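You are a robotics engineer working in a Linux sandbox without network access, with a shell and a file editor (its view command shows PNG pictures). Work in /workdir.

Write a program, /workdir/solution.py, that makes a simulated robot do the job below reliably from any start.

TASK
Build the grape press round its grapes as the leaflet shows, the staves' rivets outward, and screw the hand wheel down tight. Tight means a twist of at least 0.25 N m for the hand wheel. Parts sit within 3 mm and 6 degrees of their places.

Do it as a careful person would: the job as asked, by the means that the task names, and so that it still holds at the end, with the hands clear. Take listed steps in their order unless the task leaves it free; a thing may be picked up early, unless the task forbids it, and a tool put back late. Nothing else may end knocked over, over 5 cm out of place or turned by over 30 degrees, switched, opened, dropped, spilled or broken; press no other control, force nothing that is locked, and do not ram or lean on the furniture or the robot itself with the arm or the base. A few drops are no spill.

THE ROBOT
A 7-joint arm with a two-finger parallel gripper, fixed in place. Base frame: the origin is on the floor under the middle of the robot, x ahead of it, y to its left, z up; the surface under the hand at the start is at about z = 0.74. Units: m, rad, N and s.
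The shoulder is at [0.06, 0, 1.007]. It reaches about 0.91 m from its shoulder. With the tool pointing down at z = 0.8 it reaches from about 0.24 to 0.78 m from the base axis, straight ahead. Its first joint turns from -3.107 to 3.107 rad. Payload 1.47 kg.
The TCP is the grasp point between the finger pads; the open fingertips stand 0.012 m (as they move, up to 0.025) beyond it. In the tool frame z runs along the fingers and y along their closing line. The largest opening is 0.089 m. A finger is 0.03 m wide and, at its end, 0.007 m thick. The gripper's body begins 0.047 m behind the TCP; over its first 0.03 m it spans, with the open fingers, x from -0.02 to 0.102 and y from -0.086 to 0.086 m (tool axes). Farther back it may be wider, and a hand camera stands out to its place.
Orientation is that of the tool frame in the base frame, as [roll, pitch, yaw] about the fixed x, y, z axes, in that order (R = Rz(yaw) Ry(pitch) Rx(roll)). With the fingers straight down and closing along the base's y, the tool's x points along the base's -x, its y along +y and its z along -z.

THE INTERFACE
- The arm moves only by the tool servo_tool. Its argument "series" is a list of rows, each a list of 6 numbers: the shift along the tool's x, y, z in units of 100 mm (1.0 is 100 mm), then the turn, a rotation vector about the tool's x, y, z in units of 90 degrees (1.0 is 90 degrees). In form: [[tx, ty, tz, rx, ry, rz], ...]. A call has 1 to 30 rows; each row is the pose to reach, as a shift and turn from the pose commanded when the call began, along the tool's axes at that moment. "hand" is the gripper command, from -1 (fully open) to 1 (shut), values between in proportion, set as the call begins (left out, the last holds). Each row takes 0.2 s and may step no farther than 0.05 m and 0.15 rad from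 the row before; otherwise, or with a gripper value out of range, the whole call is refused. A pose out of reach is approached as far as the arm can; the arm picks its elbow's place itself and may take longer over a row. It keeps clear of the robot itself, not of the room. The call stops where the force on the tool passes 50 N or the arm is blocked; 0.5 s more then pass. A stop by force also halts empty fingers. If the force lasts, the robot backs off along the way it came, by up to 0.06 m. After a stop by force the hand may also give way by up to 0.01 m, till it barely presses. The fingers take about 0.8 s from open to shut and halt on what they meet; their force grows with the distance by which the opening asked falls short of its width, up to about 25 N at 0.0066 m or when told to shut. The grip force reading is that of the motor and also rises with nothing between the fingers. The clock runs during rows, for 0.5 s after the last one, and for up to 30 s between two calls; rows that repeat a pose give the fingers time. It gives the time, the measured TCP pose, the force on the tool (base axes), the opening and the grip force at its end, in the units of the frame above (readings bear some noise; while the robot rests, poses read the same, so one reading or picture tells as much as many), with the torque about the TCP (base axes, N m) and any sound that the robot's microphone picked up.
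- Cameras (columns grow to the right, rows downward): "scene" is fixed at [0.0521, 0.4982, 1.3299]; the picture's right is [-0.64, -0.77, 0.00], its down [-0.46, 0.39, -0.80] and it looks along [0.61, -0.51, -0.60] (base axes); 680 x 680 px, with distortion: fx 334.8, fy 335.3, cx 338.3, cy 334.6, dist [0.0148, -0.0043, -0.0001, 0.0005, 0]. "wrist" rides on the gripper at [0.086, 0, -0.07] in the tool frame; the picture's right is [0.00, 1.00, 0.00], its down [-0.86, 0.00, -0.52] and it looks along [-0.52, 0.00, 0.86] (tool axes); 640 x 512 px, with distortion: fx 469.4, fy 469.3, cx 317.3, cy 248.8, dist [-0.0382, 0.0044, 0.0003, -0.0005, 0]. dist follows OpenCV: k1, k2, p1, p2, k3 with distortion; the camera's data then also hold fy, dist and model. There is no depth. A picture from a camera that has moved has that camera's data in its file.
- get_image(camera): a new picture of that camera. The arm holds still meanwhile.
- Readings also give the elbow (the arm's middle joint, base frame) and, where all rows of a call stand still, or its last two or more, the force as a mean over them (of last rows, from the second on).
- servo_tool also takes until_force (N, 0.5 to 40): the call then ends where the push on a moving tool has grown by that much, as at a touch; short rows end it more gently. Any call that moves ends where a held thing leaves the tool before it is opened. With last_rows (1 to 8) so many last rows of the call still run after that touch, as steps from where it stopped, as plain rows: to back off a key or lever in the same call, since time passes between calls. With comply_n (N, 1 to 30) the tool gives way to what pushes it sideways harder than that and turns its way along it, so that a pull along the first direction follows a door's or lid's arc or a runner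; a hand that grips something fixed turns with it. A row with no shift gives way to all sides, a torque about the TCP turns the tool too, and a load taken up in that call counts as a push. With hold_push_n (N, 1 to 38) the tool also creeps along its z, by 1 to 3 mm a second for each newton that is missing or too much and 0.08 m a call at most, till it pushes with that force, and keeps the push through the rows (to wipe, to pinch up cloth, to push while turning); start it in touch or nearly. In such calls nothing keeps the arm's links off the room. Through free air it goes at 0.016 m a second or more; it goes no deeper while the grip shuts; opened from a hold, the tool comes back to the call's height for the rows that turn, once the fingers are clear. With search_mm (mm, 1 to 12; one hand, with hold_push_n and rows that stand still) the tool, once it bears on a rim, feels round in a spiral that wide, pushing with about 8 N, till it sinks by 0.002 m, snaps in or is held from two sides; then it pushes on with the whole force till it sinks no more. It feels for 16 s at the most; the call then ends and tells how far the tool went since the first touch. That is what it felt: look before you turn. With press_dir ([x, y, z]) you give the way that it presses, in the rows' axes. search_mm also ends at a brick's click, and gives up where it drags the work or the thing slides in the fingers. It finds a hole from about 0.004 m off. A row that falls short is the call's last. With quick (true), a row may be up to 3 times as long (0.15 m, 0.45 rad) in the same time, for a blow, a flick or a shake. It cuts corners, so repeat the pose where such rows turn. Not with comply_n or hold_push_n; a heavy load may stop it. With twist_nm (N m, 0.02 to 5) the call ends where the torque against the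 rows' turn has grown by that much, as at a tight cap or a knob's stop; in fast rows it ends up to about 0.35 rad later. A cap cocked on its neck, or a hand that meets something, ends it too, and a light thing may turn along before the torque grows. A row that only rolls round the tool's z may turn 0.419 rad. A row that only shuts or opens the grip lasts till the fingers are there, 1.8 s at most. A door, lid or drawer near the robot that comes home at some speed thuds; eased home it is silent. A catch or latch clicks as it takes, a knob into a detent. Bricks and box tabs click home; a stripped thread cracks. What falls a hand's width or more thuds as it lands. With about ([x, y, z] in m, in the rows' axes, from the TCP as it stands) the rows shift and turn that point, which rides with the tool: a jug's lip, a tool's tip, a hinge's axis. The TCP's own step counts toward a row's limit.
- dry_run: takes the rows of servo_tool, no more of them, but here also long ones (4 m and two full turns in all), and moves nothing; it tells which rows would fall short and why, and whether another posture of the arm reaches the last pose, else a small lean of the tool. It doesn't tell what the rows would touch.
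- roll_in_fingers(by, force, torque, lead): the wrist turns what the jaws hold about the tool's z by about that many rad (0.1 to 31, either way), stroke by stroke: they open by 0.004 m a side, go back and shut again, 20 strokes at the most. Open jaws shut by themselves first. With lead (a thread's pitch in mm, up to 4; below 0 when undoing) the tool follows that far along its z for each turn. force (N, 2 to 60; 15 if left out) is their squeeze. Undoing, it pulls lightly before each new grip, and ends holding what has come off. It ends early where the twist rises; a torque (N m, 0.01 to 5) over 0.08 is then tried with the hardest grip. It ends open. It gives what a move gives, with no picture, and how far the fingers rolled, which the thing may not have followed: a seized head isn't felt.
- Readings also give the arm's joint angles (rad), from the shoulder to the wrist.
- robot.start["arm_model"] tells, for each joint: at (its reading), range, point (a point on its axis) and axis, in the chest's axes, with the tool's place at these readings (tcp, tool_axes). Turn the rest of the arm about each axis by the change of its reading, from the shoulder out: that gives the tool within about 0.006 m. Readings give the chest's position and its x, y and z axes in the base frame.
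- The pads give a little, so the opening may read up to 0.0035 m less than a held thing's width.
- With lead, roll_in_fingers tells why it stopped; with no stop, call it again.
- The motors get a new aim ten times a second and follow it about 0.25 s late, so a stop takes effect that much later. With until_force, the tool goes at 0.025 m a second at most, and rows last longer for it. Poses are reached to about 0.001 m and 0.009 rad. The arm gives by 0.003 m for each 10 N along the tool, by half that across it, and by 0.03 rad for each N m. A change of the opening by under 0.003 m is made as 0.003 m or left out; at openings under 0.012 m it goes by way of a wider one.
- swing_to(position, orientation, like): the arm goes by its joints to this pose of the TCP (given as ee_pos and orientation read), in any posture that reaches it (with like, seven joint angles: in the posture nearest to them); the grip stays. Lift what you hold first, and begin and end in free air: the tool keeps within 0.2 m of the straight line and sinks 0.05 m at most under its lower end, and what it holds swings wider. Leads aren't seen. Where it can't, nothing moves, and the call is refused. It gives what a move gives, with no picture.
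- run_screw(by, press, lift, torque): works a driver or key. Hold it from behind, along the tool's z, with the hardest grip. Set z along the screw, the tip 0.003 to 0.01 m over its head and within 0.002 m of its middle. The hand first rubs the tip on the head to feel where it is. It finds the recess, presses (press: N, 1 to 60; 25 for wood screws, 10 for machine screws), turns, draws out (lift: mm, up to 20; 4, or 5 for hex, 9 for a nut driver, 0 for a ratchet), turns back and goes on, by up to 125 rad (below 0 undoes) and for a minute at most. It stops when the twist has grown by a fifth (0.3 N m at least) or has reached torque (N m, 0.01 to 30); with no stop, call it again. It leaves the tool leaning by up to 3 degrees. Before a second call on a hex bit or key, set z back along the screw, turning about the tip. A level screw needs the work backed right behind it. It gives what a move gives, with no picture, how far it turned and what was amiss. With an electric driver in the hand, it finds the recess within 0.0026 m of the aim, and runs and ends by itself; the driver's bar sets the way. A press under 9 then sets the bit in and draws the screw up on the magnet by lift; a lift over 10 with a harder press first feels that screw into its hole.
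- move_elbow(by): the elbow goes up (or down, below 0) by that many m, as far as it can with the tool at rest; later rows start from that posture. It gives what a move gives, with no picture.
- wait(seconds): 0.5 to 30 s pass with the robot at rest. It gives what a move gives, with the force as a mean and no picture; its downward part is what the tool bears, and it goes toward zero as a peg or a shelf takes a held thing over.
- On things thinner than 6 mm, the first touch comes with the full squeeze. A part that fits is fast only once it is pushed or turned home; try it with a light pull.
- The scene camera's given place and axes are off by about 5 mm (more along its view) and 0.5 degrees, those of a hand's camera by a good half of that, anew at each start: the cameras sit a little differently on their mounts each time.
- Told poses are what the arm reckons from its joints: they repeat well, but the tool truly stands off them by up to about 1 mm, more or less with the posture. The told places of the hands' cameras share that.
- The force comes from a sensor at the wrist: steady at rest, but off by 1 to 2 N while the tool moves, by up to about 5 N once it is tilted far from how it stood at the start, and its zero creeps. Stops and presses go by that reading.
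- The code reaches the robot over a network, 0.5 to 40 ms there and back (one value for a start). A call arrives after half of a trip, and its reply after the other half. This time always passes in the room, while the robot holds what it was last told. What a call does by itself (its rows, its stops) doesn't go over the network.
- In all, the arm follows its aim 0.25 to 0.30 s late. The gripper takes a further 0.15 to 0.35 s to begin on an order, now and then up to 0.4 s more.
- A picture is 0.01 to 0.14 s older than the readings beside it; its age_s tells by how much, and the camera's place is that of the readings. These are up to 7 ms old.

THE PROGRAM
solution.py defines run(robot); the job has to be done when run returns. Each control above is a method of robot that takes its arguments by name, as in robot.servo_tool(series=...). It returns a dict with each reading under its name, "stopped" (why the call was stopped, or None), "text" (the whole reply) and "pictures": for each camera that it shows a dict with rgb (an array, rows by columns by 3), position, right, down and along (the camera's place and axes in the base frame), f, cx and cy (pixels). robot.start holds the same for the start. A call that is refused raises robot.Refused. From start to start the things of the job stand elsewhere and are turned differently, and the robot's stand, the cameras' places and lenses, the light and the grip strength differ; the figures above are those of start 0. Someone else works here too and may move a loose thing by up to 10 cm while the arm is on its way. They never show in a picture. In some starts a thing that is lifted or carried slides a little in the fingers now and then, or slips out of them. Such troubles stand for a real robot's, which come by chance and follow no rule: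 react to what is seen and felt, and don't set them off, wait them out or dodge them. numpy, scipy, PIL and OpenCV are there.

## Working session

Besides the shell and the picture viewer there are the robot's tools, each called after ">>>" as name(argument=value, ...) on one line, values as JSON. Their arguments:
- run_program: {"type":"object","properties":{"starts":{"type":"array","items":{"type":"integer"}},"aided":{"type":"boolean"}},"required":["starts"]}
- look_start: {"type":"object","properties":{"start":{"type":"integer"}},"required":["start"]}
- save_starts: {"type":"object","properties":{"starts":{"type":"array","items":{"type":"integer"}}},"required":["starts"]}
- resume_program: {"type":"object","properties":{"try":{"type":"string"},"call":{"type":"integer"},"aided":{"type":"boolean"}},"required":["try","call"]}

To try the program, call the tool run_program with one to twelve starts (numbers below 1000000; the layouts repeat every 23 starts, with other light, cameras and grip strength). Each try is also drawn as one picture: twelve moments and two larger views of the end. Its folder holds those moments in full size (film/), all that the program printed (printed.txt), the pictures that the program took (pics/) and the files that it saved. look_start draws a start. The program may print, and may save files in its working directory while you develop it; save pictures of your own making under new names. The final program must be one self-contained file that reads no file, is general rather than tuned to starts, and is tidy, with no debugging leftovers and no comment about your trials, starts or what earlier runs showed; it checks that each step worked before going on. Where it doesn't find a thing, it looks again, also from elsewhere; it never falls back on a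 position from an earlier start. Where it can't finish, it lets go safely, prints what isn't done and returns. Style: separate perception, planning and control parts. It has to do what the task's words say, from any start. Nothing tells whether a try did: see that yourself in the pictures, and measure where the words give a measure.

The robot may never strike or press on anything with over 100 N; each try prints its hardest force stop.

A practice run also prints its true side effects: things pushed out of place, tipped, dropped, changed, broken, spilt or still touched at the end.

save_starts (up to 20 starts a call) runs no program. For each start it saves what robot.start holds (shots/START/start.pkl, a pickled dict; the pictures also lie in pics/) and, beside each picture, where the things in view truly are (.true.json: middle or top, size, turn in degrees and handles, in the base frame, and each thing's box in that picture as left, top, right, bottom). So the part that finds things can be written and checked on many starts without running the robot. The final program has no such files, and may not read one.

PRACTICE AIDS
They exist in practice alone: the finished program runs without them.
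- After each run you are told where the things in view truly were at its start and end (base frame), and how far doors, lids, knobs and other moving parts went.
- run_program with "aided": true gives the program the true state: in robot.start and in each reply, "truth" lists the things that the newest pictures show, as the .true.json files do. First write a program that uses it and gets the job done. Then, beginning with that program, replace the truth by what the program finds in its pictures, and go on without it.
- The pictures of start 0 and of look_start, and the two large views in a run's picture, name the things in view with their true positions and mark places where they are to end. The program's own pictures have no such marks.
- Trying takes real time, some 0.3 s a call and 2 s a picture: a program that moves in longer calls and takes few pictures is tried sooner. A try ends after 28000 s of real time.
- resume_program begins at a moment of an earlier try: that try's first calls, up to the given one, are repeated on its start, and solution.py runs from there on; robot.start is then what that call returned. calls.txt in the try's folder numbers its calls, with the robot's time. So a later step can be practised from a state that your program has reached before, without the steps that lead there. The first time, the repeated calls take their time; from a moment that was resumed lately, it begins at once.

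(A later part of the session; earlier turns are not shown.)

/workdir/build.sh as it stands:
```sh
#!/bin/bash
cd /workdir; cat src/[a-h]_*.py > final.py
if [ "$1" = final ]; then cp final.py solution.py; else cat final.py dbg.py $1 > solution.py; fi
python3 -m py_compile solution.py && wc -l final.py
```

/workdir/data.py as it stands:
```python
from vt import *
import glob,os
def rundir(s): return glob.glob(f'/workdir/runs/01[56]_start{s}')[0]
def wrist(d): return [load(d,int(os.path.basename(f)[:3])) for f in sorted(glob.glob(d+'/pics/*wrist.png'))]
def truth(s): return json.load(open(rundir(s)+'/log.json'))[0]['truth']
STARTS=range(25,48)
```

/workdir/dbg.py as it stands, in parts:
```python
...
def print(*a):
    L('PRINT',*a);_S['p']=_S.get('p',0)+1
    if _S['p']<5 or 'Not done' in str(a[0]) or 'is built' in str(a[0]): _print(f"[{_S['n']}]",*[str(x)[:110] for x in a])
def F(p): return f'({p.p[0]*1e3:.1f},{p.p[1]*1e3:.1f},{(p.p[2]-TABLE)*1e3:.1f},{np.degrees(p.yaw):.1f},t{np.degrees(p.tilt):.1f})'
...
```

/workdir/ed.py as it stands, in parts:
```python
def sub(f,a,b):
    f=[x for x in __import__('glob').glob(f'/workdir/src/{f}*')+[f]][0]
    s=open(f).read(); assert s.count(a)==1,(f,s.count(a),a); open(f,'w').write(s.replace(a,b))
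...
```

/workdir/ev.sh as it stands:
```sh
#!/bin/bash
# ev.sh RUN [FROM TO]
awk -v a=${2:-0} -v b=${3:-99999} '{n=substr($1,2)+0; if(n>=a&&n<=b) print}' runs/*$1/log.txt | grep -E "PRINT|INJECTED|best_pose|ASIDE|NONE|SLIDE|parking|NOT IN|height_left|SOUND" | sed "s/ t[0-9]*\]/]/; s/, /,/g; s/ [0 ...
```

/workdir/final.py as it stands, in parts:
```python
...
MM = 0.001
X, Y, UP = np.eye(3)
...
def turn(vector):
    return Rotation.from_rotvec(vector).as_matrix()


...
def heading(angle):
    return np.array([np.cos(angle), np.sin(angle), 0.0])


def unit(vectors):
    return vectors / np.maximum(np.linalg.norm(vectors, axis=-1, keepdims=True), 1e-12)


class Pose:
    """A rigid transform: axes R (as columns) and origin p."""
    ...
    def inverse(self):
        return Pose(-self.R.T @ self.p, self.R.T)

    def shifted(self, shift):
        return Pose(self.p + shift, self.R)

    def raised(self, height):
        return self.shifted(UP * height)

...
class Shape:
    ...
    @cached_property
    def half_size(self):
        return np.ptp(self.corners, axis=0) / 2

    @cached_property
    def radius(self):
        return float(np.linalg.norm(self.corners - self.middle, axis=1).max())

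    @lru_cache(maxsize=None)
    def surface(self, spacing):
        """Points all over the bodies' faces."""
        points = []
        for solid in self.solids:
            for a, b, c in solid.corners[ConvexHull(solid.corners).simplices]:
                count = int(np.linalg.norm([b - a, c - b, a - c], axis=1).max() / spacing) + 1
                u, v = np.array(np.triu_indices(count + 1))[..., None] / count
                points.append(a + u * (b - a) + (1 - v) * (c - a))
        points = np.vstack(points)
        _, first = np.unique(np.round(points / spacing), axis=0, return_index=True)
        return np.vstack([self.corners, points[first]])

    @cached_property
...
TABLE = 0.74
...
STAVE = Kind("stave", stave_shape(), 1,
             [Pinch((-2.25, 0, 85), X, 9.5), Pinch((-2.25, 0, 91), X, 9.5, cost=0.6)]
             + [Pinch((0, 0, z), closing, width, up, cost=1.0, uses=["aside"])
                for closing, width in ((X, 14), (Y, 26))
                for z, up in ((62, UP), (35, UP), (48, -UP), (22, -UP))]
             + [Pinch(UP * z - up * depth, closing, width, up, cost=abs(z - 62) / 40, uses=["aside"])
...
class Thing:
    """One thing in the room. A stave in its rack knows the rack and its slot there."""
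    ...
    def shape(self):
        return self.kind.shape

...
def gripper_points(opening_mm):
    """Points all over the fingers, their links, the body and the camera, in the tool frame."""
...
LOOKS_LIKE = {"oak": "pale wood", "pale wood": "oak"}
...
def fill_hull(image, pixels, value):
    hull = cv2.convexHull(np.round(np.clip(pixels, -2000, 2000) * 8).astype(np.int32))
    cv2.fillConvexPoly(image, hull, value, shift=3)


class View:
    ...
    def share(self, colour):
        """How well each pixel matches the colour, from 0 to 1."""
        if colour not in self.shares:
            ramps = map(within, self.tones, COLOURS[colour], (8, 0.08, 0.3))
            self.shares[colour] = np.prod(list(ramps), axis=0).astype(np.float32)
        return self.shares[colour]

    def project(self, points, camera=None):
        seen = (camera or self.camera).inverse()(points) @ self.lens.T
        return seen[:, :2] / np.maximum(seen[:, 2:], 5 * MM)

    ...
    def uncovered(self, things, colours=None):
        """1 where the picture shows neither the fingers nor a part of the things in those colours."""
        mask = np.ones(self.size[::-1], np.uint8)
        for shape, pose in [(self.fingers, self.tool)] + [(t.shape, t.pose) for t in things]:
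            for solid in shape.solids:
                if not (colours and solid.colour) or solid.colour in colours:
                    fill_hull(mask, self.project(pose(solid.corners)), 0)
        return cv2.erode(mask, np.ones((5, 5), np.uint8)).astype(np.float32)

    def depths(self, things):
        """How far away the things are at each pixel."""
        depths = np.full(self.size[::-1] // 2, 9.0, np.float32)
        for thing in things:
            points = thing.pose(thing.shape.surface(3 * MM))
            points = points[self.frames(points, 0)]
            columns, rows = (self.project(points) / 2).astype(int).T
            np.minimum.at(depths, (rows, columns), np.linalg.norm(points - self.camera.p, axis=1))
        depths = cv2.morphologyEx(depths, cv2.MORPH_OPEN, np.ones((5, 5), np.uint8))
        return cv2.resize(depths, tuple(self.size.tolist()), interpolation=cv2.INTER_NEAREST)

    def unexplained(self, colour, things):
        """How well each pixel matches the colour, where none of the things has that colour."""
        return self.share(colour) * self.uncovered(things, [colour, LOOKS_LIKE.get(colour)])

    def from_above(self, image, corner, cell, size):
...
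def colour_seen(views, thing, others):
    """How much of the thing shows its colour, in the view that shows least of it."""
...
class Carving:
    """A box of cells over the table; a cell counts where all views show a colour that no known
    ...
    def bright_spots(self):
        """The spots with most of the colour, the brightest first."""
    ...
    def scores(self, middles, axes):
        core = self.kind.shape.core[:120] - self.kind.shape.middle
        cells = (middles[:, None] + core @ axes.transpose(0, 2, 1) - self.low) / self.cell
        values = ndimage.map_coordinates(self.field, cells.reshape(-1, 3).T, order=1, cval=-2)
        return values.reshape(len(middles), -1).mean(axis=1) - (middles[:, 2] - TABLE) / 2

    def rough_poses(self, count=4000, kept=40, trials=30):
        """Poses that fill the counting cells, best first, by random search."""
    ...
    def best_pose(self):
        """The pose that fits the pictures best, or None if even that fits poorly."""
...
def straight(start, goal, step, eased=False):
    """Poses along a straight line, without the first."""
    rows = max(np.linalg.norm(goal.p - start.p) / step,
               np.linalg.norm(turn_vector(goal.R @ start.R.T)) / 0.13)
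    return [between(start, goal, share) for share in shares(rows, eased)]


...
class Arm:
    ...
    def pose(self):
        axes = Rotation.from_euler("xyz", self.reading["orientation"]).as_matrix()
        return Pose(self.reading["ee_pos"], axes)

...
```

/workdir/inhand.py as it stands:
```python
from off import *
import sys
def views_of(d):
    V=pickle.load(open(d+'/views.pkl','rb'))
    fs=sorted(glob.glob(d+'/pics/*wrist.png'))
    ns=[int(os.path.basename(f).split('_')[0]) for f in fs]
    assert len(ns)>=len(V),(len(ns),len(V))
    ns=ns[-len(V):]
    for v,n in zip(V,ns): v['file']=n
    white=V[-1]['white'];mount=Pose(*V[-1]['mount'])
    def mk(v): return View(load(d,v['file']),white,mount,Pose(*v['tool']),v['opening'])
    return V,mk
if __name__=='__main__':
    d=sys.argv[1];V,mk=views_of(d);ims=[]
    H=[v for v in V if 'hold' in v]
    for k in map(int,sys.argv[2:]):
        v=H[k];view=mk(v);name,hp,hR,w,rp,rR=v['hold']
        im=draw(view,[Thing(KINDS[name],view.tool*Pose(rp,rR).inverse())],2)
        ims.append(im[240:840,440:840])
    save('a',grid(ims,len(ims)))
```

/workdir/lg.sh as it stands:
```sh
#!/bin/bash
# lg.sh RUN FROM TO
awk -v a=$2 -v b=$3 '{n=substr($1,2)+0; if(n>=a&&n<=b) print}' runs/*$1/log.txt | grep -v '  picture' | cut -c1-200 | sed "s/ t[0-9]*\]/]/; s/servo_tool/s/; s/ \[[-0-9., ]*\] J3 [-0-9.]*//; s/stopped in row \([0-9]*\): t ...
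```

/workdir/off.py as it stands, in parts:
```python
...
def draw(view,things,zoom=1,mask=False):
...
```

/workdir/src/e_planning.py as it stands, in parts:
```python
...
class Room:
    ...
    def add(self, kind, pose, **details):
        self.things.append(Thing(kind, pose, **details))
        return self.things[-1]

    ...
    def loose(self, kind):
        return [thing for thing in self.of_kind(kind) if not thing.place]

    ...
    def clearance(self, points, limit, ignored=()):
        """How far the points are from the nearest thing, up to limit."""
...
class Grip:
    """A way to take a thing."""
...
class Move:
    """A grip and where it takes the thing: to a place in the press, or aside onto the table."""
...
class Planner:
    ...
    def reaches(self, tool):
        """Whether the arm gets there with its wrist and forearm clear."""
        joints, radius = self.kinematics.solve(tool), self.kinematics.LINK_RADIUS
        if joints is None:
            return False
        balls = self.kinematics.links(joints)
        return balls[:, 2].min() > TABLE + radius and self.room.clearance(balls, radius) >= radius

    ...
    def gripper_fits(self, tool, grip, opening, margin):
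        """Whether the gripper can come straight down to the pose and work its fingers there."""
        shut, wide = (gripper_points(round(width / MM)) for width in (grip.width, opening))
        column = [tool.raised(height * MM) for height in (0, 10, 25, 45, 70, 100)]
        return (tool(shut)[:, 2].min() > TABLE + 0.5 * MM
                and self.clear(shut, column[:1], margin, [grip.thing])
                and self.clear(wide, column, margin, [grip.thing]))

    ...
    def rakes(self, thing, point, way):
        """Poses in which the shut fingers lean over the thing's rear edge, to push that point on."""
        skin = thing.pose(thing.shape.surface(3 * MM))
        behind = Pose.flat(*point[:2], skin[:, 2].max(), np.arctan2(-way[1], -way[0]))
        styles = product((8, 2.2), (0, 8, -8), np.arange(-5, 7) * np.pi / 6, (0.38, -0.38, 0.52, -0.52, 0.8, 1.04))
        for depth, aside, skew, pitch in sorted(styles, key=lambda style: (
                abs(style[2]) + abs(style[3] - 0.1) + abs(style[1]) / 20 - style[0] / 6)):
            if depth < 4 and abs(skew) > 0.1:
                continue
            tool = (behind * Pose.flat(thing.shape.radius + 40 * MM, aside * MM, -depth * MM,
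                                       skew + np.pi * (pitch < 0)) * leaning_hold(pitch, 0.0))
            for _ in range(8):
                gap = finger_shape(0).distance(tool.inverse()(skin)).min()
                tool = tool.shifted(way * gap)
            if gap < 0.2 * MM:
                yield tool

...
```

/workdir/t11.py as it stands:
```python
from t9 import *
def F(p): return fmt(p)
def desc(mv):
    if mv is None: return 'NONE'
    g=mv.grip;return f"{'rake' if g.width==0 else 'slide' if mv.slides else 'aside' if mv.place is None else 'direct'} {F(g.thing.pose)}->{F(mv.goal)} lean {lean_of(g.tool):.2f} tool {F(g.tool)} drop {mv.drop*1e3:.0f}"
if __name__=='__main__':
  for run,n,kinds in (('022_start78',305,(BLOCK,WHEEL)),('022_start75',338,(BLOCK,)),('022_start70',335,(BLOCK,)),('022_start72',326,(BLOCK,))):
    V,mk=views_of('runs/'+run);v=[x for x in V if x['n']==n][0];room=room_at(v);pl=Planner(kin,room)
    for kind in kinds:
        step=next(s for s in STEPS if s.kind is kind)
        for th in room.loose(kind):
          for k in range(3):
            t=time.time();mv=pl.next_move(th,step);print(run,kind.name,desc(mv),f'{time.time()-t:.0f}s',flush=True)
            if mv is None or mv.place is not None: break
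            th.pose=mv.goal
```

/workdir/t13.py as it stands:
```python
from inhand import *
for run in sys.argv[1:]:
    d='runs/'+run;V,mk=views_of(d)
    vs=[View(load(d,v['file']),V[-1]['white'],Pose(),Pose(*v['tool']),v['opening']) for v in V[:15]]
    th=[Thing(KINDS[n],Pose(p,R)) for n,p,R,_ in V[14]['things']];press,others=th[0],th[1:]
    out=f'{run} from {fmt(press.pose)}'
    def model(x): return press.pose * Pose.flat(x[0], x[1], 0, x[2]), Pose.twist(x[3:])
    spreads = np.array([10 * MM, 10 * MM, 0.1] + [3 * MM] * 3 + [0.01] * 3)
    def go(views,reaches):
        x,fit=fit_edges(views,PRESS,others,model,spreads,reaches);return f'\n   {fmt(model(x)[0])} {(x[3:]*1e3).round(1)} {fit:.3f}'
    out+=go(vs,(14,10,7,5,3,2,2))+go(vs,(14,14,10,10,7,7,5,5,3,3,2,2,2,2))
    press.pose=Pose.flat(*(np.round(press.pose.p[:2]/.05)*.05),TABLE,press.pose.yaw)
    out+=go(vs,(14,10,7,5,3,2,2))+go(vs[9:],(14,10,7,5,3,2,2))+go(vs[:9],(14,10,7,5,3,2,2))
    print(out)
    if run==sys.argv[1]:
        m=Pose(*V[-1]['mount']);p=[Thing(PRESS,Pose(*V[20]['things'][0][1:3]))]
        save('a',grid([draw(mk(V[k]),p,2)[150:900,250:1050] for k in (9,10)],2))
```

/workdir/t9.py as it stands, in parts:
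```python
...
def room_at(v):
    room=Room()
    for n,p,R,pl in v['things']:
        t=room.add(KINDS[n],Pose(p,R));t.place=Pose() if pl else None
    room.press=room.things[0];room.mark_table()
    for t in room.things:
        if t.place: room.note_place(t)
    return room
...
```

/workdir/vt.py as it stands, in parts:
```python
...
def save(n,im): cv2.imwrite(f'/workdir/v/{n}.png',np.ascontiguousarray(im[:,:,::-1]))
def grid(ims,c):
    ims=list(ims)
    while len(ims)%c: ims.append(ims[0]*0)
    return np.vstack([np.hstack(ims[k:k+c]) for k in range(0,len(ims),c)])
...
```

```bash
cd /workdir && for r in runs/01[789]_* runs/02*; do echo -n "${r#runs/} "; grep -E "calibrate" $r/log.txt | head -1 | cut -d' ' -f4-; done 2>/dev/null | grep '(' ; OMP_NUM_THREADS=1 timeout 300 python3 t13.py 023_start82
```

```text
017_start48 (549.9,50.8,0.0,0.0,t0.0) [1.  0.9 2.6] [-0.2 -0.6 -1.5] 0.94 0.3s
018_start49 (499.9,-50.3,-0.0,-120.1,t0.0) [-3.8 -1.6  0.8] [ 0.4 -1.7 -6. ] 0.91 0.4s
018_start50 (499.2,200.3,-0.0,-120.0,t0.0) [-1.3 -0.4  3.7] [-2.2  0.7  0.7] 0.92 0.3s
018_start51 (599.7,49.7,-0.0,120.0,t0.0) [-0.3 -2.1  5.1] [-5.3 -5.4  0.3] 0.91 0.4s
019_start52 (449.3,150.8,0.0,120.1,t0.0) [-1.2  1.8 -1.5] [1.5 4.9 3.4] 0.93 0.4s
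019_start53 (549.7,0.3,0.0,-0.0,t0.0) [-0.7 -1.3  2.8] [-6.5 -0.5  2.6] 0.92 0.4s
019_start54 (550.8,99.3,-0.0,0.1,t0.0) [0.7 0.9 1.6] [4.  0.9 0.2] 0.92 0.5s
019_start56 (551.2,99.7,0.0,0.0,t0.0) [-0.6  1.1 -0.9] [ 0.9 -1.2  0.1] 0.89 0.5s
019_start57 (600.2,99.6,0.0,-120.0,t0.0) [-0.1 -1.  -4.8] [-6.   6.3  5.9] 0.90 0.4s
019_start58 (550.4,0.4,-0.0,0.1,t0.0) [ 3.9  3.9 -2. ] [-3.9 -3.7  1.9] 0.88 0.4s
019_start59 (549.0,50.1,0.0,0.0,t0.0) [-0.1  0.9 -1.5] [-2.9 -0.1  1.1] 0.93 0.4s
019_start60 (551.6,51.1,0.0,0.0,t0.0) [-0.5 -0.3  4.4] [-5.3 -0.1 -3. ] 0.92 0.4s
020_start55 (601.1,0.9,-0.0,0.1,t0.0) [0.5 0.2 2.3] [-6.4  0.1  3.5] 0.94 0.6s
020_start61 (499.3,0.1,-0.0,0.0,t0.0) [-2.1 -1.2  4.4] [ 2.3  2.2 -0.9] 0.92 0.4s
020_start62 (599.0,-50.2,0.0,-119.9,t0.0) [3.3 2.9 5.1] [ 0.3 -4.1 -5.1] 0.95 0.4s
020_start63 (600.2,0.9,0.0,-120.0,t0.0) [-2.2  1.9 -4.6] [2.1 0.2 0.8] 0.95 0.5s
020_start64 (499.7,-50.9,-0.0,-120.0,t0.0) [-0.9  1.5  0.9] [-0.8 -1.4  0. ] 0.94 0.5s
020_start65 (551.2,-0.5,0.0,0.0,t0.0) [ 1.7 -0.9 -2.5] [-1.3  6.9 -0.5] 0.94 0.5s
020_start66 (599.5,49.7,0.0,-120.0,t0.0) [ 3.2  2.7 -3.5] [ 2.4 -0.7 -0.2] 0.96 0.5s
020_start67 (600.8,-0.2,-0.0,-120.0,t0.0) [-1.7 -3.3  1.6] [-3.3  1.5  0. ] 0.94 0.5s
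021_start68 (550.3,-0.1,0.0,0.1,t0.0) [3.5 0.2 0.9] [-2.7 -1.1  2.1] 0.95 0.6s
021_start69 (549.6,50.1,-0.0,-0.0,t0.0) [0.8 1.3 0.8] [5.3 5.1 2.6] 0.94 0.5s
021_start70 (600.3,-1.0,0.0,-0.0,t0.0) [ 3.2  2.4 -8. ] [5.  0.8 4.9] 0.95 0.6s
021_start71 (550.0,50.1,0.0,0.1,t0.0) [ 4.1 -1.8 -0.2] [1.8 3.  3.2] 0.95 0.6s
021_start72 (500.5,-49.7,0.0,0.1,t0.0) [0.9 0.5 2.4] [-6.  -1.7 -2.8] 0.93 0.6s
021_start73 (500.5,201.0,0.0,-119.9,t0.0) [ 1.4 -1.8  0.6] [-3.5  4.3 -2.2] 0.96 0.5s
022_start68 (550.1,0.1,0.0,0.1,t0.0) [3.2 0.2 0.9] [-3.  -0.8  2.3] 0.95 0.5s
022_start69 (549.6,50.0,-0.0,-0.0,t0.0) [0.7 1.4 0.7] [5.5 5.3 2.4] 0.94 0.4s
022_start70 (600.5,-1.0,0.0,-0.1,t0.0) [ 3.2  2.3 -8. ] [5.2 0.8 5.1] 0.95 0.5s
022_start72 (500.6,-49.7,0.0,0.0,t0.0) [1.  0.9 2.5] [-4.9 -1.9 -2.1] 0.94 0.4s
022_start74 (599.9,49.7,0.0,-120.0,t0.0) [ 3.8  1.8 -4.8] [ 5.   1.8 -2.2] 0.95 0.5s
022_start75 (451.3,149.9,0.0,120.0,t0.0) [0.1 1.4 5.8] [ 0.4 -2.2 -3.6] 0.95 0.5s
022_start76 (549.7,0.3,-0.0,0.0,t0.0) [ 2.1 -2.5 -2.3] [-11.2   7.4  -4. ] 0.94 0.4s
022_start78 (600.6,0.8,0.0,120.0,t0.0) [-1.  -1.3 -4. ] [-5.6  0.7 -2.1] 0.95 0.5s
023_start101 (599.9,-0.2,0.0,-120.0,t0.0) [ 0.3 -0.8 -3.9] [-0.1  5.4  3.4] 0.95 0.6s
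023_start124 (600.7,0.2,0.0,120.1,t0.0) [3.  0.8 3.6] [-0.4  2.7 -0.1] 0.95 0.5s
023_start80 (600.4,100.1,0.0,120.1,t0.0) [ 1.7  0.8 -4.1] [-0.9 -1.4 -0.4] 0.95 0.6s
023_start81 (550.6,0.1,0.0,0.1,t0.0) [-3.3 -1.8  1.7] [ 3.2 -0.4  0.6] 0.91 0.5s
023_start82 (553.7,51.0,0.0,0.1,t0.0) [ 0.8 -2.3 11.1] [-7.6 -1.3 -1.6] 0.90 0.5s
023_start83 (550.1,50.7,0.0,0.0,t0.0) [ 3.  -1.2 -0.6] [ 1.3 -1.3  1.9] 0.95 0.6s
023_start84 (499.2,0.5,0.0,120.1,t0.0) [ 0.  -0.7  1. ] [-1.7  1.3  1. ] 0.93 0.5s
023_start85 (598.7,-49.5,0.0,-119.9,t0.0) [1.  2.4 2.2] [ 6.3 -0.3  1.2] 0.94 0.5s
023_start82 from (554.3,52.7,0.0,0.0)
   (553.7,51.0,0.0,0.1) [ 0.8 -2.3 11.1 -7.6 -1.3 -1.6] 0.899
   (553.7,51.0,0.0,0.1) [ 0.8 -2.3 11.1 -7.6 -1.3 -1.6] 0.899
   (553.7,51.0,0.0,0.1) [ 0.9 -2.3 11.1 -7.6 -1.4 -1.6] 0.900
   (553.6,50.8,0.0,1.0) [ -1.8   1.4  10.5   2.9   6.1 -17.1] 0.903
   (553.0,53.0,0.0,0.3) [-1.4  0.9 11.1 -2.2 -1.3 -4.5] 0.934
```

```bash
cd /workdir && ./lg.sh 023_start82 40 82 | cut -c1-190; grep -c "lower left" runs/023_start82/log.txt; grep "lower left" runs/023_start82/log.txt | cut -d' ' -f1,5 | tr '\n' ' '
```

```text
[40] s 3 {} (615.1,334.5,255.8,30.7,t28.6) w88.8 F [-0.5,-0.5,0.0] 
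[41] refine rack (618.9,283.9,0.0,-107.5,t0.0) fit 0.38 d[-0.1,1.5,0.0]r[-0.0,-0.0,0.3]
[41] refine rack (618.9,283.9,0.0,72.5,t0.0) fit 0.50 d[-0.1,1.6,0.0]r[-0.0,-0.0,0.3]
[41] rivets_seen -0.04
[41] rivets_seen 0.24
[41] anywhere hoop 0.79(421.7,312.6,0.0,9.3,t0.0) 0.23(276.5,351.5,0.0,140.7,t0.0) 0.18(564.7,273.2,0.0,137.9,t0.0)
[41] refine hoop (421.8,313.1,0.0,10.6,t0.0) fit 0.77 d[0.1,0.6,0.0]r[0.0,0.0,1.3]
[41] anywhere half plate 0.92(439.3,-22.3,0.0,150.0,t0.0) 0.85(465.3,-231.1,0.0,84.3,t0.0) 0.59(527.3,-432.4,0.0,-84.3,t0.0)
[41] refine half plate (439.8,-22.7,0.0,147.8,t0.0) fit 0.89 d[1.0,0.6,0.0]r[0.0,0.0,-2.2]
[41] refine half plate (465.4,-231.5,0.0,85.5,t0.0) fit 0.80 d[-0.5,-0.4,0.0]r[0.0,-0.0,1.2]
[41] anywhere dark block 0.85(674.6,-335.4,-0.0,42.1,t0.0) 0.82(547.4,-309.5,-0.0,-8.6,t0.0) 0.35(310.3,292.3,-0.0,12.1,t0.0)
[41] refine dark block (674.9,-335.2,0.0,42.7,t0.0) fit 0.87 d[0.3,0.3,0.0]r[0.0,0.0,0.6]
[41] refine dark block (547.2,-309.9,0.0,-7.5,t0.0) fit 0.71 d[-0.3,-0.4,0.0]r[0.0,0.0,1.1]
[41] anywhere cross block 0.88(535.9,-456.8,-0.0,12.1,t0.0) 0.54(679.1,-332.4,0.0,45.0,t0.0) 0.54(551.9,-311.0,0.0,-5.7,t0.0)
[41] refine cross block (535.1,-456.7,0.0,13.5,t0.0) fit 0.86 d[-0.8,0.1,0.0]r[-0.0,0.0,1.3]
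[41] anywhere washer 0.70(511.5,465.6,0.0,2.9,t0.0)
[41] refine washer (510.6,465.3,0.0,2.7,t0.0) fit 0.71 d[-0.9,-0.3,0.0]r[0.0,-0.0,-0.1]
[41] anywhere hand wheel 0.83(591.2,442.7,0.0,30.0,t0.0)
[41] refine hand wheel (590.5,442.6,0.0,33.2,t0.0) fit 0.70 d[-0.7,-0.1,0.0]r[0.0,-0.0,3.2]
[41] next_move stave from (576.2,245.0,12.0,72.5,t0.0) lean 0.00 roll 0.7 open 28 esc [0 0 0] to (553.6,120.0,36.0,90.1,t0.0) drop 0 
[42] s 12 {h0.38} (575.9,243.1,255.8,-17.4,t0.2) w27.7 F [0.0,0.0,0.2] 
[43] s 3 {} (575.9,242.0,191.9,-17.4,t0.4) w27.7 F [0.1,0.0,0.1] 
[44] near rack 0.64 d[0.0,0.0,0.0]r[0.0,0.0,0.0]
[44] refine rack (618.4,283.7,0.0,72.6,t0.0) fit 0.55 d[-0.5,-0.2,0.0]r[-0.0,0.0,0.2]
[44] next_move stave from (575.8,244.7,12.0,72.6,t0.0) lean 0.00 roll 0.7 open 28 esc [0 0 0] to (553.6,120.0,36.0,90.1,t0.0) drop 0 
[45] s 2 {h0.38} (575.7,243.0,192.1,-17.4,t0.1) w27.7 F [0.0,-0.1,0.0] 
[46] s 16 {uf5.0} (575.8,242.3,122.1,-17.4,t0.1) w27.7 F [0.1,-0.1,0.1] 
[47] s 3 {h1.0} (575.8,242.3,122.0,-17.4,t0.1) w8.7 F [0.1,-0.2,0.1] 
[48] s 5 {uf15.0} (575.7,243.0,143.8,-17.3,t0.1) w8.7 F [0.2,-0.3,-0.3] 
[49] s 7 {} (575.9,243.1,246.6,-17.4,t0.1) w8.7 F [0.0,-0.2,-0.4] 
[50] s 9 {} (554.0,117.4,246.0,0.3,t0.4) w8.7 F [0.0,0.0,0.1] 
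[51] hold_seen stave d[-0.2,0.2,-0.1]r[-0.1,-0.2,0.1]
[52] s 3 {} (554.2,117.6,225.6,-0.2,t0.2) w8.7 F [0.2,-0.3,-0.2] 
[53] s 20 {uf5.0} (553.5,117.9,145.2,-0.2,t0.2) w8.7 F [-0.7,0.0,0.6] touch20
[53] lower left -0.7
[54] s 3 {h0.66} (554.2,118.1,145.4,0.3,t0.1) w14.8 F [0.1,0.0,0.1] 
[55] s 3 {} (554.9,117.7,235.6,0.3,t0.1) w14.8 F [0.3,0.0,0.0] 
[56] next_move stave from (624.8,-93.2,12.0,-93.9,t0.0) lean 0.00 roll 0.1 open 28 esc [0 0 0] to (553.8,-18.0,36.0,-89.9,t0.0) drop 0 
[57] s 7 {h0.38} (625.9,-91.2,235.3,-3.8,t0.3) w28.0 F [0.1,-0.4,0.0] 
[58] s 2 {} (624.4,-89.9,191.3,-3.7,t0.2) w28.0 F [0.1,0.0,0.1] 
[59] near rack 0.64 d[-2.4,-2.4,0.0]r[0.0,0.0,0.0]
[59] refine rack (649.2,-146.2,0.0,-93.8,t0.0) fit 0.52 d[1.2,1.2,0.0]r[0.0,0.0,0.1]
[59] next_move stave from (623.6,-94.4,12.0,-93.8,t0.0) lean 0.00 roll 0.1 open 28 esc [0 0 0] to (553.8,-18.0,36.0,-89.9,t0.0) drop 0 
[60] s 2 {h0.38} (623.9,-91.7,191.8,-3.8,t0.2) w28.0 F [0.2,0.0,0.2] 
[61] s 16 {uf5.0} (623.6,-91.9,121.0,-3.8,t0.2) w28.0 F [0.2,-0.3,0.1] 
[62] s 3 {h1.0} (623.8,-92.3,122.1,-3.8,t0.2) w8.7 F [0.3,-0.2,0.3] 
[63] s 6 {uf15.0} (624.1,-92.1,144.8,-3.8,t0.2) w8.7 F [0.0,0.0,-0.2] 
[64] s 7 {} (623.9,-92.1,246.8,-3.8,t0.2) w8.7 F [0.0,-0.3,-0.3] 
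[65] s 7 {} (554.6,-15.9,245.2,0.1,t0.1) w8.7 F [0.2,-0.2,-0.1] 
[66] hold_seen stave d[-0.2,0.4,-0.2]r[-0.2,-0.1,0.1]
[67] s 3 {} (553.4,-15.3,226.4,0.0,t0.6) w8.7 F [0.2,0.0,-0.2] 
[68] s 21 {uf5.0} (553.3,-15.7,163.8,0.1,t0.2) w8.7 F [-0.1,-0.4,0.3] touch17
[68] lower left 17.9
[69] s 3 {h0.66} (554.3,-15.4,163.7,0.1,t0.2) w14.8 F [0.2,-0.3,0.2] 
[70] s 4 {uf5.0} (554.7,-16.0,145.8,0.1,t0.7) w14.8 F [0.4,-0.4,0.0] 
[71] s 3 {h0.66} (554.7,-15.8,146.0,0.1,t0.7) w14.8 F [0.3,-0.3,-0.1] 
[72] s 3 {} (554.8,-15.3,236.7,0.1,t0.8) w14.8 F [0.0,-0.3,0.0] 
[73] next_move stave from (620.3,-144.3,12.0,-93.8,t0.0) lean 0.00 roll 0.2 open 28 esc [0 0 0] to (519.2,-8.8,36.0,-119.9,t0.0) drop 0 
[74] s 5 {h0.38} (620.6,-142.4,236.5,-3.5,t0.1) w28.0 F [0.1,-0.6,0.2] 
[75] s 2 {} (619.8,-141.1,191.5,-4.0,t0.1) w28.0 F [0.2,-0.1,0.2] 
[76] near rack 0.66 d[0.0,0.0,0.0]r[0.0,0.0,0.0]
[76] refine rack (649.2,-146.7,0.0,-94.3,t0.0) fit 0.48 d[-0.0,-0.5,0.0]r[0.0,0.0,-0.6]
[76] next_move stave from (620.3,-144.5,12.0,-94.3,t0.0) lean 0.00 roll 0.2 open 28 esc [0 0 0] to (519.2,-8.8,36.0,-119.9,t0.0) drop 0 
[77] s 2 {h0.38} (620.0,-142.6,192.1,-4.5,t0.1) w28.0 F [0.1,-0.2,0.1] 
[78] s 16 {uf5.0} (620.7,-142.7,122.0,-4.5,t0.1) w28.0 F [0.1,-0.2,0.2] 
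[79] s 3 {h1.0} (620.7,-142.6,121.9,-4.5,t0.1) w8.7 F [0.1,0.0,0.1] 
[80] s 5 {uf15.0} (620.4,-142.3,143.7,-4.5,t0.1) w8.7 F [-0.1,-0.5,-0.6] 
[81] s 9 {} (620.3,-142.5,286.0,-4.5,t0.1) w8.7 F [0.1,-0.3,-0.3] 
[82] s 8 {} (532.5,-18.8,286.4,-27.3,t0.0) w8.7 F [0.1,-0.5,-0.4] 
18
[53 -0.7 [68 17.9 [146 2.4 [206 18.4 [215 18.1 [224 19.4 [241 -0.9 [256 2.5 [302 0.2 [349 4.3 [364 3.6 [379 18.1 [396 0.9 [411 -0.9 [426 17.4 [435 -0.5 [450 18.4 [467 0.3 
```

```bash
cd /workdir && ./build.sh && cat inhand.py | head -40 && cat > t12.py <<'E'
from t11 import *
V,mk=views_of('runs/023_start82');v=[x for x in V if x['n']>510][0];room=room_at(v);pl=Planner(kin,room)
if not room.loose(STAVE):
    a=np.radians(124);z=heading(a)*-1;R=np.column_stack([UP,np.cross(z,UP),z]);room.add(STAVE,Pose((.606,.161,TABLE+.007),R))
th=room.loose(STAVE)[0];print(th.middle,th.pose.R.round(2),room.press.pose.p)
for k in range(4):
    shift=turn(UP*k*np.pi/2)@th.pose.R[:,2]*0.05
    t=time.time();rk=list(pl.rakes(th,th.middle,unit(shift)))
    ok=[pl.room.clearance(r(gripper_points(0)),0.01,[th]) for r in rk]
    print(shift.round(3),len(rk),np.round(sorted(ok)[-5:],4),time.time()-t)
E
OMP_NUM_THREADS=1 timeout 500 python3 t12.py
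```

```text
2340 final.py
from off import *
import sys
def views_of(d):
    V=pickle.load(open(d+'/views.pkl','rb'))
    fs=sorted(glob.glob(d+'/pics/*wrist.png'))
    ns=[int(os.path.basename(f).split('_')[0]) for f in fs]
    assert len(ns)>=len(V),(len(ns),len(V))
    ns=ns[-len(V):]
    for v,n in zip(V,ns): v['file']=n
    white=V[-1]['white'];mount=Pose(*V[-1]['mount'])
    def mk(v): return View(load(d,v['file']),white,mount,Pose(*v['tool']),v['opening'])
    return V,mk
if __name__=='__main__':
    d=sys.argv[1];V,mk=views_of(d);ims=[]
    H=[v for v in V if 'hold' in v]
    for k in map(int,sys.argv[2:]):
        v=H[k];view=mk(v);name,hp,hR,w,rp,rR=v['hold']
        im=draw(view,[Thing(KINDS[name],view.tool*Pose(rp,rR).inverse())],2)
        ims.append(im[240:840,440:840])
    save('a',grid(ims,len(ims)))
[0.6368 0.1154 0.747 ] [[ 0.   -0.83  0.56]
 [ 0.   -0.56 -0.83]
 [ 1.    0.   -0.  ]] [0.5537 0.051  0.74  ]
[ 0.028 -0.041  0.   ] 185 [0.0098 0.01   0.01   0.01   0.01  ] 0.2501702308654785
[0.041 0.028 0.   ] 160 [-0.0152 -0.0151 -0.015  -0.015  -0.015 ] 0.2605268955230713
[-0.028  0.041  0.   ] 68 [0.0021 0.0022 0.0031 0.0039 0.0043] 0.16754913330078125
[-0.041 -0.028  0.   ] 164 [0.007  0.007  0.0071 0.0079 0.008 ] 0.22107362747192383
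```

```bash
cd /workdir && cat >> t12.py <<'E'
shift=th.pose.R[:,2]*0.07;margin=4*MM
for contact in islice(pl.rakes(th,th.middle,unit(shift)),40):
    start = contact.shifted(-unit(shift) * (margin + 1.5 * MM))
    grip = Grip(th, 0.0, th.pose.inverse() * contact, start)
    move = Move(grip, th.pose.shifted(shift), None, slides=True)
    way = straight(start, move.tool, 10 * MM)
    print(F(start),pl.gripper_fits(start, grip, 0.0, margin),pl.reaches(start.raised(pl.LIFT)),[round(1e3*room.clearance(w(gripper_points(0)),0.01,[th])) for w in [start]+way],all(map(pl.reaches, [start] + way)))
E
OMP_NUM_THREADS=1 timeout 500 python3 t12.py | tail -40
```

```text
(598.7,171.8,34.1,124.0) False True [-7, -9, -11, -12, -13, -14, -14, -14, -14] False
(600.3,169.5,34.5,124.0) False True [-9, -10, -12, -14, -14, -15, -15, -15, -14] False
(598.7,171.8,34.1,-56.0) False True [-11, -11, -11, -12, -13, -14, -15, -15, -14] False
(600.3,169.5,34.5,-56.0) False True [-13, -13, -12, -14, -15, -15, -15, -15, -14] False
(591.7,167.8,34.1,124.0) False True [-12, -12, -14, -15, -15, -15, -15, -15, -15] False
(605.0,176.8,34.1,124.0) False True [-7, -6, -7, -9, -10, -11, -11, -11, -11] False
(603.0,165.4,33.7,124.0) False False [-11, -12, -14, -15, -15, -15, -15, -15, -14] False
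(595.9,172.7,34.1,94.0) False True [-6, -12, -15, -15, -15, -15, -15, -15, -15] False
(599.0,174.7,34.1,154.0) False True [0, -4, -6, -8, -9, -11, -13, -13, -14] True
(593.2,165.7,34.5,124.0) False True [-12, -13, -14, -15, -15, -15, -15, -15, -15] False
(606.5,174.6,34.5,124.0) False True [-6, -7, -9, -10, -11, -12, -12, -11, -10] False
(591.7,167.8,34.1,-56.0) False True [-12, -12, -13, -15, -15, -15, -15, -15, -15] False
(605.0,176.8,34.1,-56.0) False True [-11, -8, -7, -9, -10, -11, -11, -11, -10] False
(597.1,169.9,34.5,94.0) False False [-16, -21, -22, -22, -22, -22, -22, -20, -15] False
(601.1,172.6,34.5,154.0) False True [-1, -5, -6, -8, -10, -11, -12, -13, -13] True
(595.9,172.7,34.1,-86.0) False True [-22, -22, -19, -15, -15, -15, -15, -15, -15] False
(599.0,174.7,34.1,-26.0) False True [0, -3, -6, -8, -9, -11, -13, -14, -14] True
(593.2,165.7,34.5,-56.0) False True [-13, -13, -15, -15, -15, -15, -15, -15, -15] False
(606.5,174.6,34.5,-56.0) False True [-10, -10, -9, -10, -11, -12, -12, -11, -10] False
(595.6,162.2,33.7,124.0) False False [-14, -15, -15, -15, -15, -15, -15, -15, -15] False
(608.8,171.1,33.7,124.0) False True [-10, -10, -11, -12, -12, -12, -12, -12, -12] False
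(597.1,169.9,34.5,-86.0) False False [-22, -21, -22, -22, -22, -22, -22, -20, -15] False
(601.1,172.6,34.5,-26.0) False True [-1, -3, -6, -8, -10, -11, -12, -13, -13] True
(589.2,168.3,34.1,94.0) False False [-9, -15, -15, -15, -15, -15, -17, -18, -17] False
(592.4,170.1,34.1,154.0) False True [-6, -8, -10, -11, -13, -15, -15, -15, -15] True
(603.5,175.8,34.1,94.0) False True [-6, -10, -15, -15, -15, -15, -15, -15, -14] False
(606.4,178.0,34.1,154.0) False True [2, 1, -1, -3, -5, -8, -9, -10, -10] True
(597.6,165.1,33.7,94.0) False False [-23, -23, -23, -23, -23, -23, -22, -20, -16] False
(605.4,170.3,33.7,154.0) False False [-6, -6, -7, -7, -9, -10, -11, -11, -11] False
(600.0,169.9,39.9,124.0) False True [-7, -8, -10, -12, -12, -13, -14, -14, -13] False
(595.1,171.4,34.1,64.0) False False [-6, -6, -9, -11, -13, -14, -15, -15, -15] False
(600.4,175.0,34.1,-176.0) False False [3, -1, -6, -9, -10, -12, -13, -13, -13] False
(596.1,161.4,31.2,124.0) False False [-15, -15, -15, -15, -15, -15, -15, -15, -15] False
(609.3,170.4,31.2,124.0) False True [-14, -15, -15, -15, -15, -15, -15, -14, -14] False
(590.4,165.5,34.5,94.0) False False [-20, -22, -22, -22, -22, -22, -22, -22, -18] False
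(594.5,168.0,34.5,154.0) False True [-7, -9, -10, -11, -13, -14, -15, -15, -15] True
(604.3,173.5,34.5,94.0) False False [-15, -20, -22, -22, -22, -22, -21, -15, -15] False
(608.5,175.9,34.5,154.0) False True [2, 0, -1, -3, -5, -8, -8, -9, -10] True
(602.1,166.7,40.3,124.0) False True [-8, -10, -10, -13, -13, -14, -14, -14, -13] False
(589.2,168.3,34.1,-86.0) False False [-23, -23, -23, -21, -17, -15, -15, -17, -16] False
```

```bash
cd /workdir && ./ev.sh 023_start85 | cut -c1-200 | grep -A14 "DROP hoop" | head -30; cat t10.py; cat off.py | head -60
```

```text
[236] INJECTED DROP hoop (561.8,15.4,260.2,30.2,t0.2)
[236] PRINT hoop: injected drop
[277] best_pose hoop NONE
[467] PRINT no hoop was found
[470] PRINT Not done: hoop,half plate,dark block,cross block,washer,hand wheel.
from inhand import *
d='runs/'+sys.argv[1];V,mk=views_of(d);ims=[]
for n in map(int,sys.argv[2:]):
    v=min(V,key=lambda v:abs(v['n']-n));view=mk(v);ims.append(draw(view,[Thing(KINDS[a],Pose(b,c)) for a,b,c,_ in v['things']]))
save('a',grid(ims,min(3,len(ims))))
from data import *
import time,pickle
for f in ('a_geometry','b_parts','c_perception','d_kinematics','e_planning'): exec(compile(open(f'/workdir/src/{f}.py').read(),f,'exec'))
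def mkview(p,white,mount=Pose(),opening=0.0887):
    told=Pose(p['position'],turn(turn_vector(np.column_stack([p['right'],p['down'],p['along']]))))
    return View(p,white,mount,told*Pose(CAMERA_MOUNT.p,turn(turn_vector(CAMERA_MOUNT.R))).inverse(),opening)
def draw(view,things,zoom=1,mask=False):
    im=np.ascontiguousarray(np.clip(view.rgb*150,0,255).astype(np.uint8))
    if zoom!=1: im=cv2.resize(im,None,fx=zoom,fy=zoom,interpolation=cv2.INTER_CUBIC)
    for t in things:
        if len(t.shape.edges):
            P=t.pose(t.shape.edges[:,0]);P=P[view.shows(P,things)]
        else: P=t.pose(t.shape.corners)
        for u in (view.project(P)+.5)*zoom-.5: cv2.circle(im,tuple(np.clip(u,-9,9999).round().astype(int).tolist()),1 if zoom>1 or not len(t.shape.edges) else 0,(0,255,0),-1)
    return im
def fmt(p): return f'({p.p[0]*1000:.1f},{p.p[1]*1000:.1f},{(p.p[2]-TABLE)*1000:.1f},{np.degrees(p.yaw):.1f})'
KINDS={k.name:k for k in list(globals().values()) if isinstance(k,Kind)};FULL_RACK=KINDS['full rack']=Kind('full rack',rack_shape(RACK_SLOTS),1,colours=['dark wood','oak'])
def world(s):
    white,mp,mR,K=pickle.load(open(f'/workdir/v/world{s}.pkl','rb'))
    return white,Pose(mp,mR),[Thing(KINDS[n],Pose(p,R)) for n,p,R in K]
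```

```bash
cd /workdir && OMP_NUM_THREADS=1 python3 t10.py 023_start85 243 246 249 252 255 258 && grep -n picture runs/023_start85/log.txt | awk -F'[][ ]' '$2>236 && $2<280{printf $2" "}'
```

```text
241 244 247 250 253 256 259 262 265 268 271 277 
```

View /workdir/v/a.png

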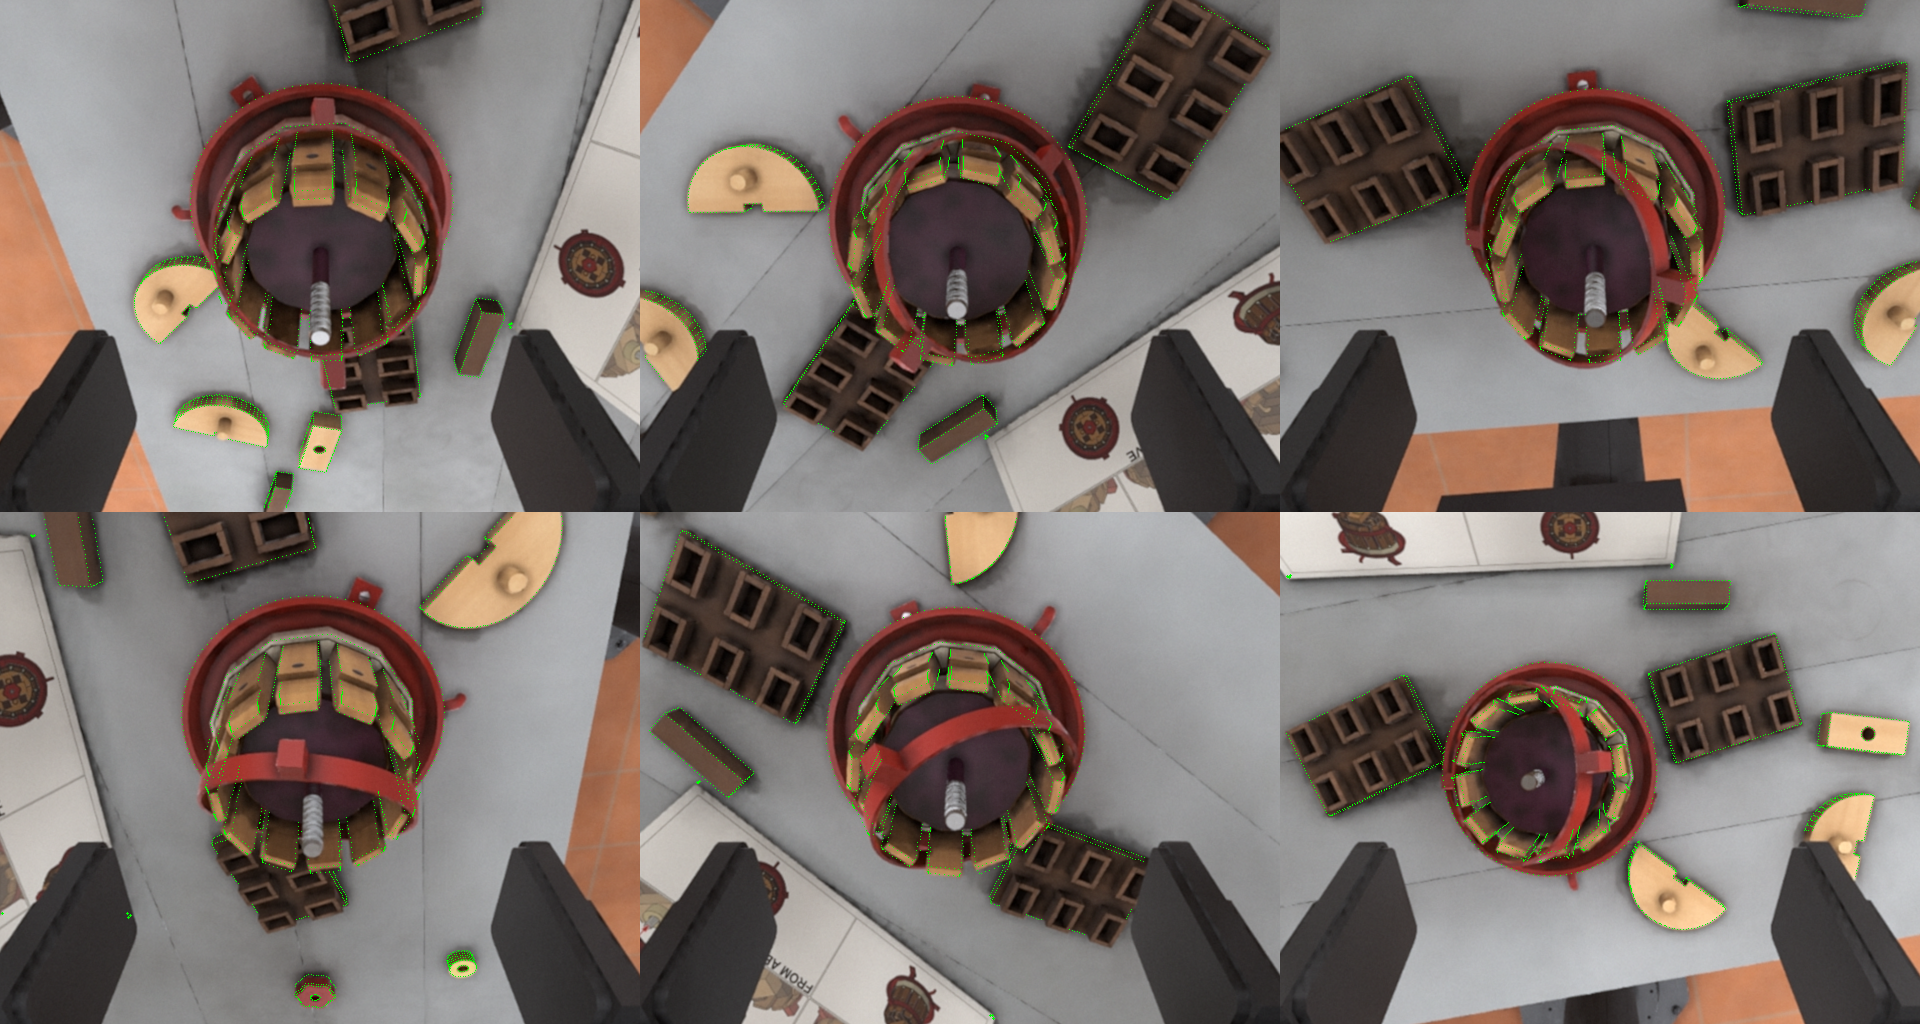

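```bash
cd /workdir && cat ed.py && cp -r src /tmp/src_bak5 && python3 - <<'E'
from ed import *
sub('a_','''    def surface(self, spacing):
        """Points all over the bodies' faces."""
        points = []
        for solid in self.solids:
''','''    def surface(self, spacing, colours=None):
        """Points all over the faces of the bodies, or of those that may have these colours."""
        points, solids = [np.zeros((0, 3))], self.solids_in(colours)
        for solid in solids:
''')
sub('a_','''        return np.vstack([self.corners, points[first]])
''','''        return np.vstack([solid.corners for solid in solids] + [points[first]])
''')
sub('a_','''    @lru_cache(maxsize=None)
    def surface(''','''    def solids_in(self, colours):
        return [solid for solid in self.solids if not (colours and solid.colour) or solid.colour in colours]

    @lru_cache(maxsize=None)
    def surface(''')
sub('c_','''            for solid in shape.solids:
                if not (colours and solid.colour) or solid.colour in colours:
                    fill_hull(mask, self.project(pose(solid.corners)), 0)
''','''            for solid in shape.solids_in(colours):
                fill_hull(mask, self.project(pose(solid.corners)), 0)
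''')
sub('c_','''    def depths(self, things):
        """How far away the things are at each pixel."""''','''    def depths(self, things, colours=None):
        """How far away the things, or their parts in those colours, are at each pixel."""''')
sub('c_','''thing.pose(thing.shape.surface(3 * MM))
            points = points[self.frames''','''thing.pose(thing.shape.surface(3 * MM, colours))
            points = points[self.frames''')
sub('c_','''        """How well each pixel matches the colour, where none of the things has that colour."""
        return self.share(colour) * self.uncovered(things, [colour, LOOKS_LIKE.get(colour)])
''','''        """How well each pixel matches the colour, where none of the things shows that colour."""
        colours = (colour, LOOKS_LIKE.get(colour))
        screened = np.uint8(self.depths(things, colours) > self.depths(things) + 12 * MM)
        screened = cv2.erode(screened, np.ones((9, 9), np.uint8)) * self.uncovered([])
        return self.share(colour) * np.maximum(self.uncovered(things, colours), screened)
''')
E
cat > t14.py <<'E'
from t11 import *
run,a,b,name=sys.argv[1],int(sys.argv[2]),int(sys.argv[3]),sys.argv[4]
V,mk=views_of('runs/'+run);vs=[v for v in V if a<=v['n']<=b];room=room_at(vs[-1]);views=[mk(v) for v in vs];kind=KINDS[name]
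known=room.things
T=[t for t in vs[0]['truth'] if name.split()[-1] in t['name']];print([(t['centre'],t.get('tilt')) for t in T][:2])
t=time.time();cv=Carving(views,known,kind,room.press.middle,0.33,6*MM);spots=list(cv.bright_spots());print(spots,time.time()-t)
spot=spots[0]
t=time.time();cv=Carving(views,known,kind,spot,2*kind.shape.radius+15*MM,3*MM);print(time.time()-t)
rp=cv.rough_poses();print([(F(p),round(p.tilt,2)) for p in rp[:4]],cv.scores(np.array([p(kind.shape.middle) for p in rp]),np.array([p.R for p in rp])).round(2)[:12],time.time()-t)
p=cv.best_pose();print(p and (F(p),p.tilt,p(kind.shape.middle),colour_seen(views,Thing(kind,p),known)),time.time()-t)
ims=[draw(v,[Thing(kind,p or rp[0])]) for v in views[:3]]+[np.uint8(np.dstack([v.unexplained(kind.colours[0],known)]*3)*255) for v in views[:3]]
save('a',grid(ims,3)[::1,::1])
E
OMP_NUM_THREADS=1 timeout 500 python3 t14.py 023_start85 240 257 hoop
```

```text
def sub(f,a,b):
    f=[x for x in __import__('glob').glob(f'/workdir/src/{f}*')+[f]][0]
    s=open(f).read(); assert s.count(a)==1,(f,s.count(a),a); open(f,'w').write(s.replace(a,b))
def cut(f,a,b,new=''):
    f=[x for x in __import__('glob').glob(f'/workdir/src/{f}*')+[f]][0]
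    s=open(f).read(); i=s.index(a); j=s.index(b,i) if b else len(s); open(f,'w').write(s[:i]+new+s[j:])
[([0.606, -0.028, 0.864], 38)]
[array([ 0.6022, -0.0915,  0.911 ]), array([ 0.6442, -0.0915,  0.821 ]), array([ 0.5362, -0.0675,  0.827 ])] 1.2977216243743896
1.1628639698028564
[('(604.7,-41.1,111.5,-91.7)', 1.02), ('(595.0,-72.3,96.1,109.7)', 1.3), ('(594.9,-71.7,97.0,110.5)', 1.29), ('(600.7,-64.0,97.7,-87.6)', 1.16)] [-0.01 -0.05 -0.05 -0.06 -0.06 -0.06 -0.07 -0.09 -0.09 -0.09 -0.09 -0.1 ] 1.5124890804290771
('(603.1,-33.4,117.9,-90.6)', 0.6691845862357482, array([ 0.6045, -0.0286,  0.8641]), 0.7056015133857727) 5.364111423492432
```

```bash
cd /workdir && cat >> t14.py <<'E'
true=p;m=true(kind.shape.middle)
print('true score',cv.scores(m[None],true.R[None]))
_rng=np.random.default_rng
def trial(label,**k):
    out=[];t=time.time()
    for seed in range(8):
        np.random.default_rng=lambda s:_rng(seed)
        rp=cv.rough_poses(**k)
        out.append(next((i for i,q in enumerate(rp) if np.linalg.norm(q(kind.shape.middle)-m)<0.008 and abs(q.R[:,2]@true.R[:,2])>0.99),-1))
    print(label,out,round((time.time()-t)/8,1),cv.scores(m[None],true.R[None]).round(2))
trial('base');trial('more',count=30000)
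f0=cv.field.copy()
cv.field=ndimage.grey_dilation(f0,size=3);cv.field[:,:,0]=-2;trial('dil');trial('dil more',count=30000)
cv.field=np.maximum(f0,-0.3);cv.field[:,:,0]=-2;trial('clip');trial('clip more',count=30000)
cv.field=np.maximum(ndimage.grey_dilation(f0,size=3),-0.3);cv.field[:,:,0]=-2;trial('dil clip');trial('dil clip more',count=30000)
E
OMP_NUM_THREADS=1 timeout 550 python3 t14.py 023_start85 240 257 hoop | tail -9
```

```text
true score [-0.1646]
base [-1, -1, -1, -1, -1, -1, -1, -1] 0.3 [-0.16]
more [-1, 0, 0, 0, 0, -1, -1, -1] 0.6 [-0.16]
dil [0, 2, 0, 0, 0, 0, 0, 0] 0.3 [0.22]
dil more [0, 0, 0, 0, 0, 0, 0, 0] 0.6 [0.22]
clip [0, -1, 0, -1, -1, 0, -1, 3] 0.4 [0.1]
clip more [0, 0, 0, 0, 0, 0, 0, 0] 0.6 [0.1]
dil clip [0, 0, 0, 0, 0, 0, 0, 0] 0.3 [0.24]
dil clip more [0, 0, 0, 0, 0, 0, 0, 0] 0.6 [0.24]
```

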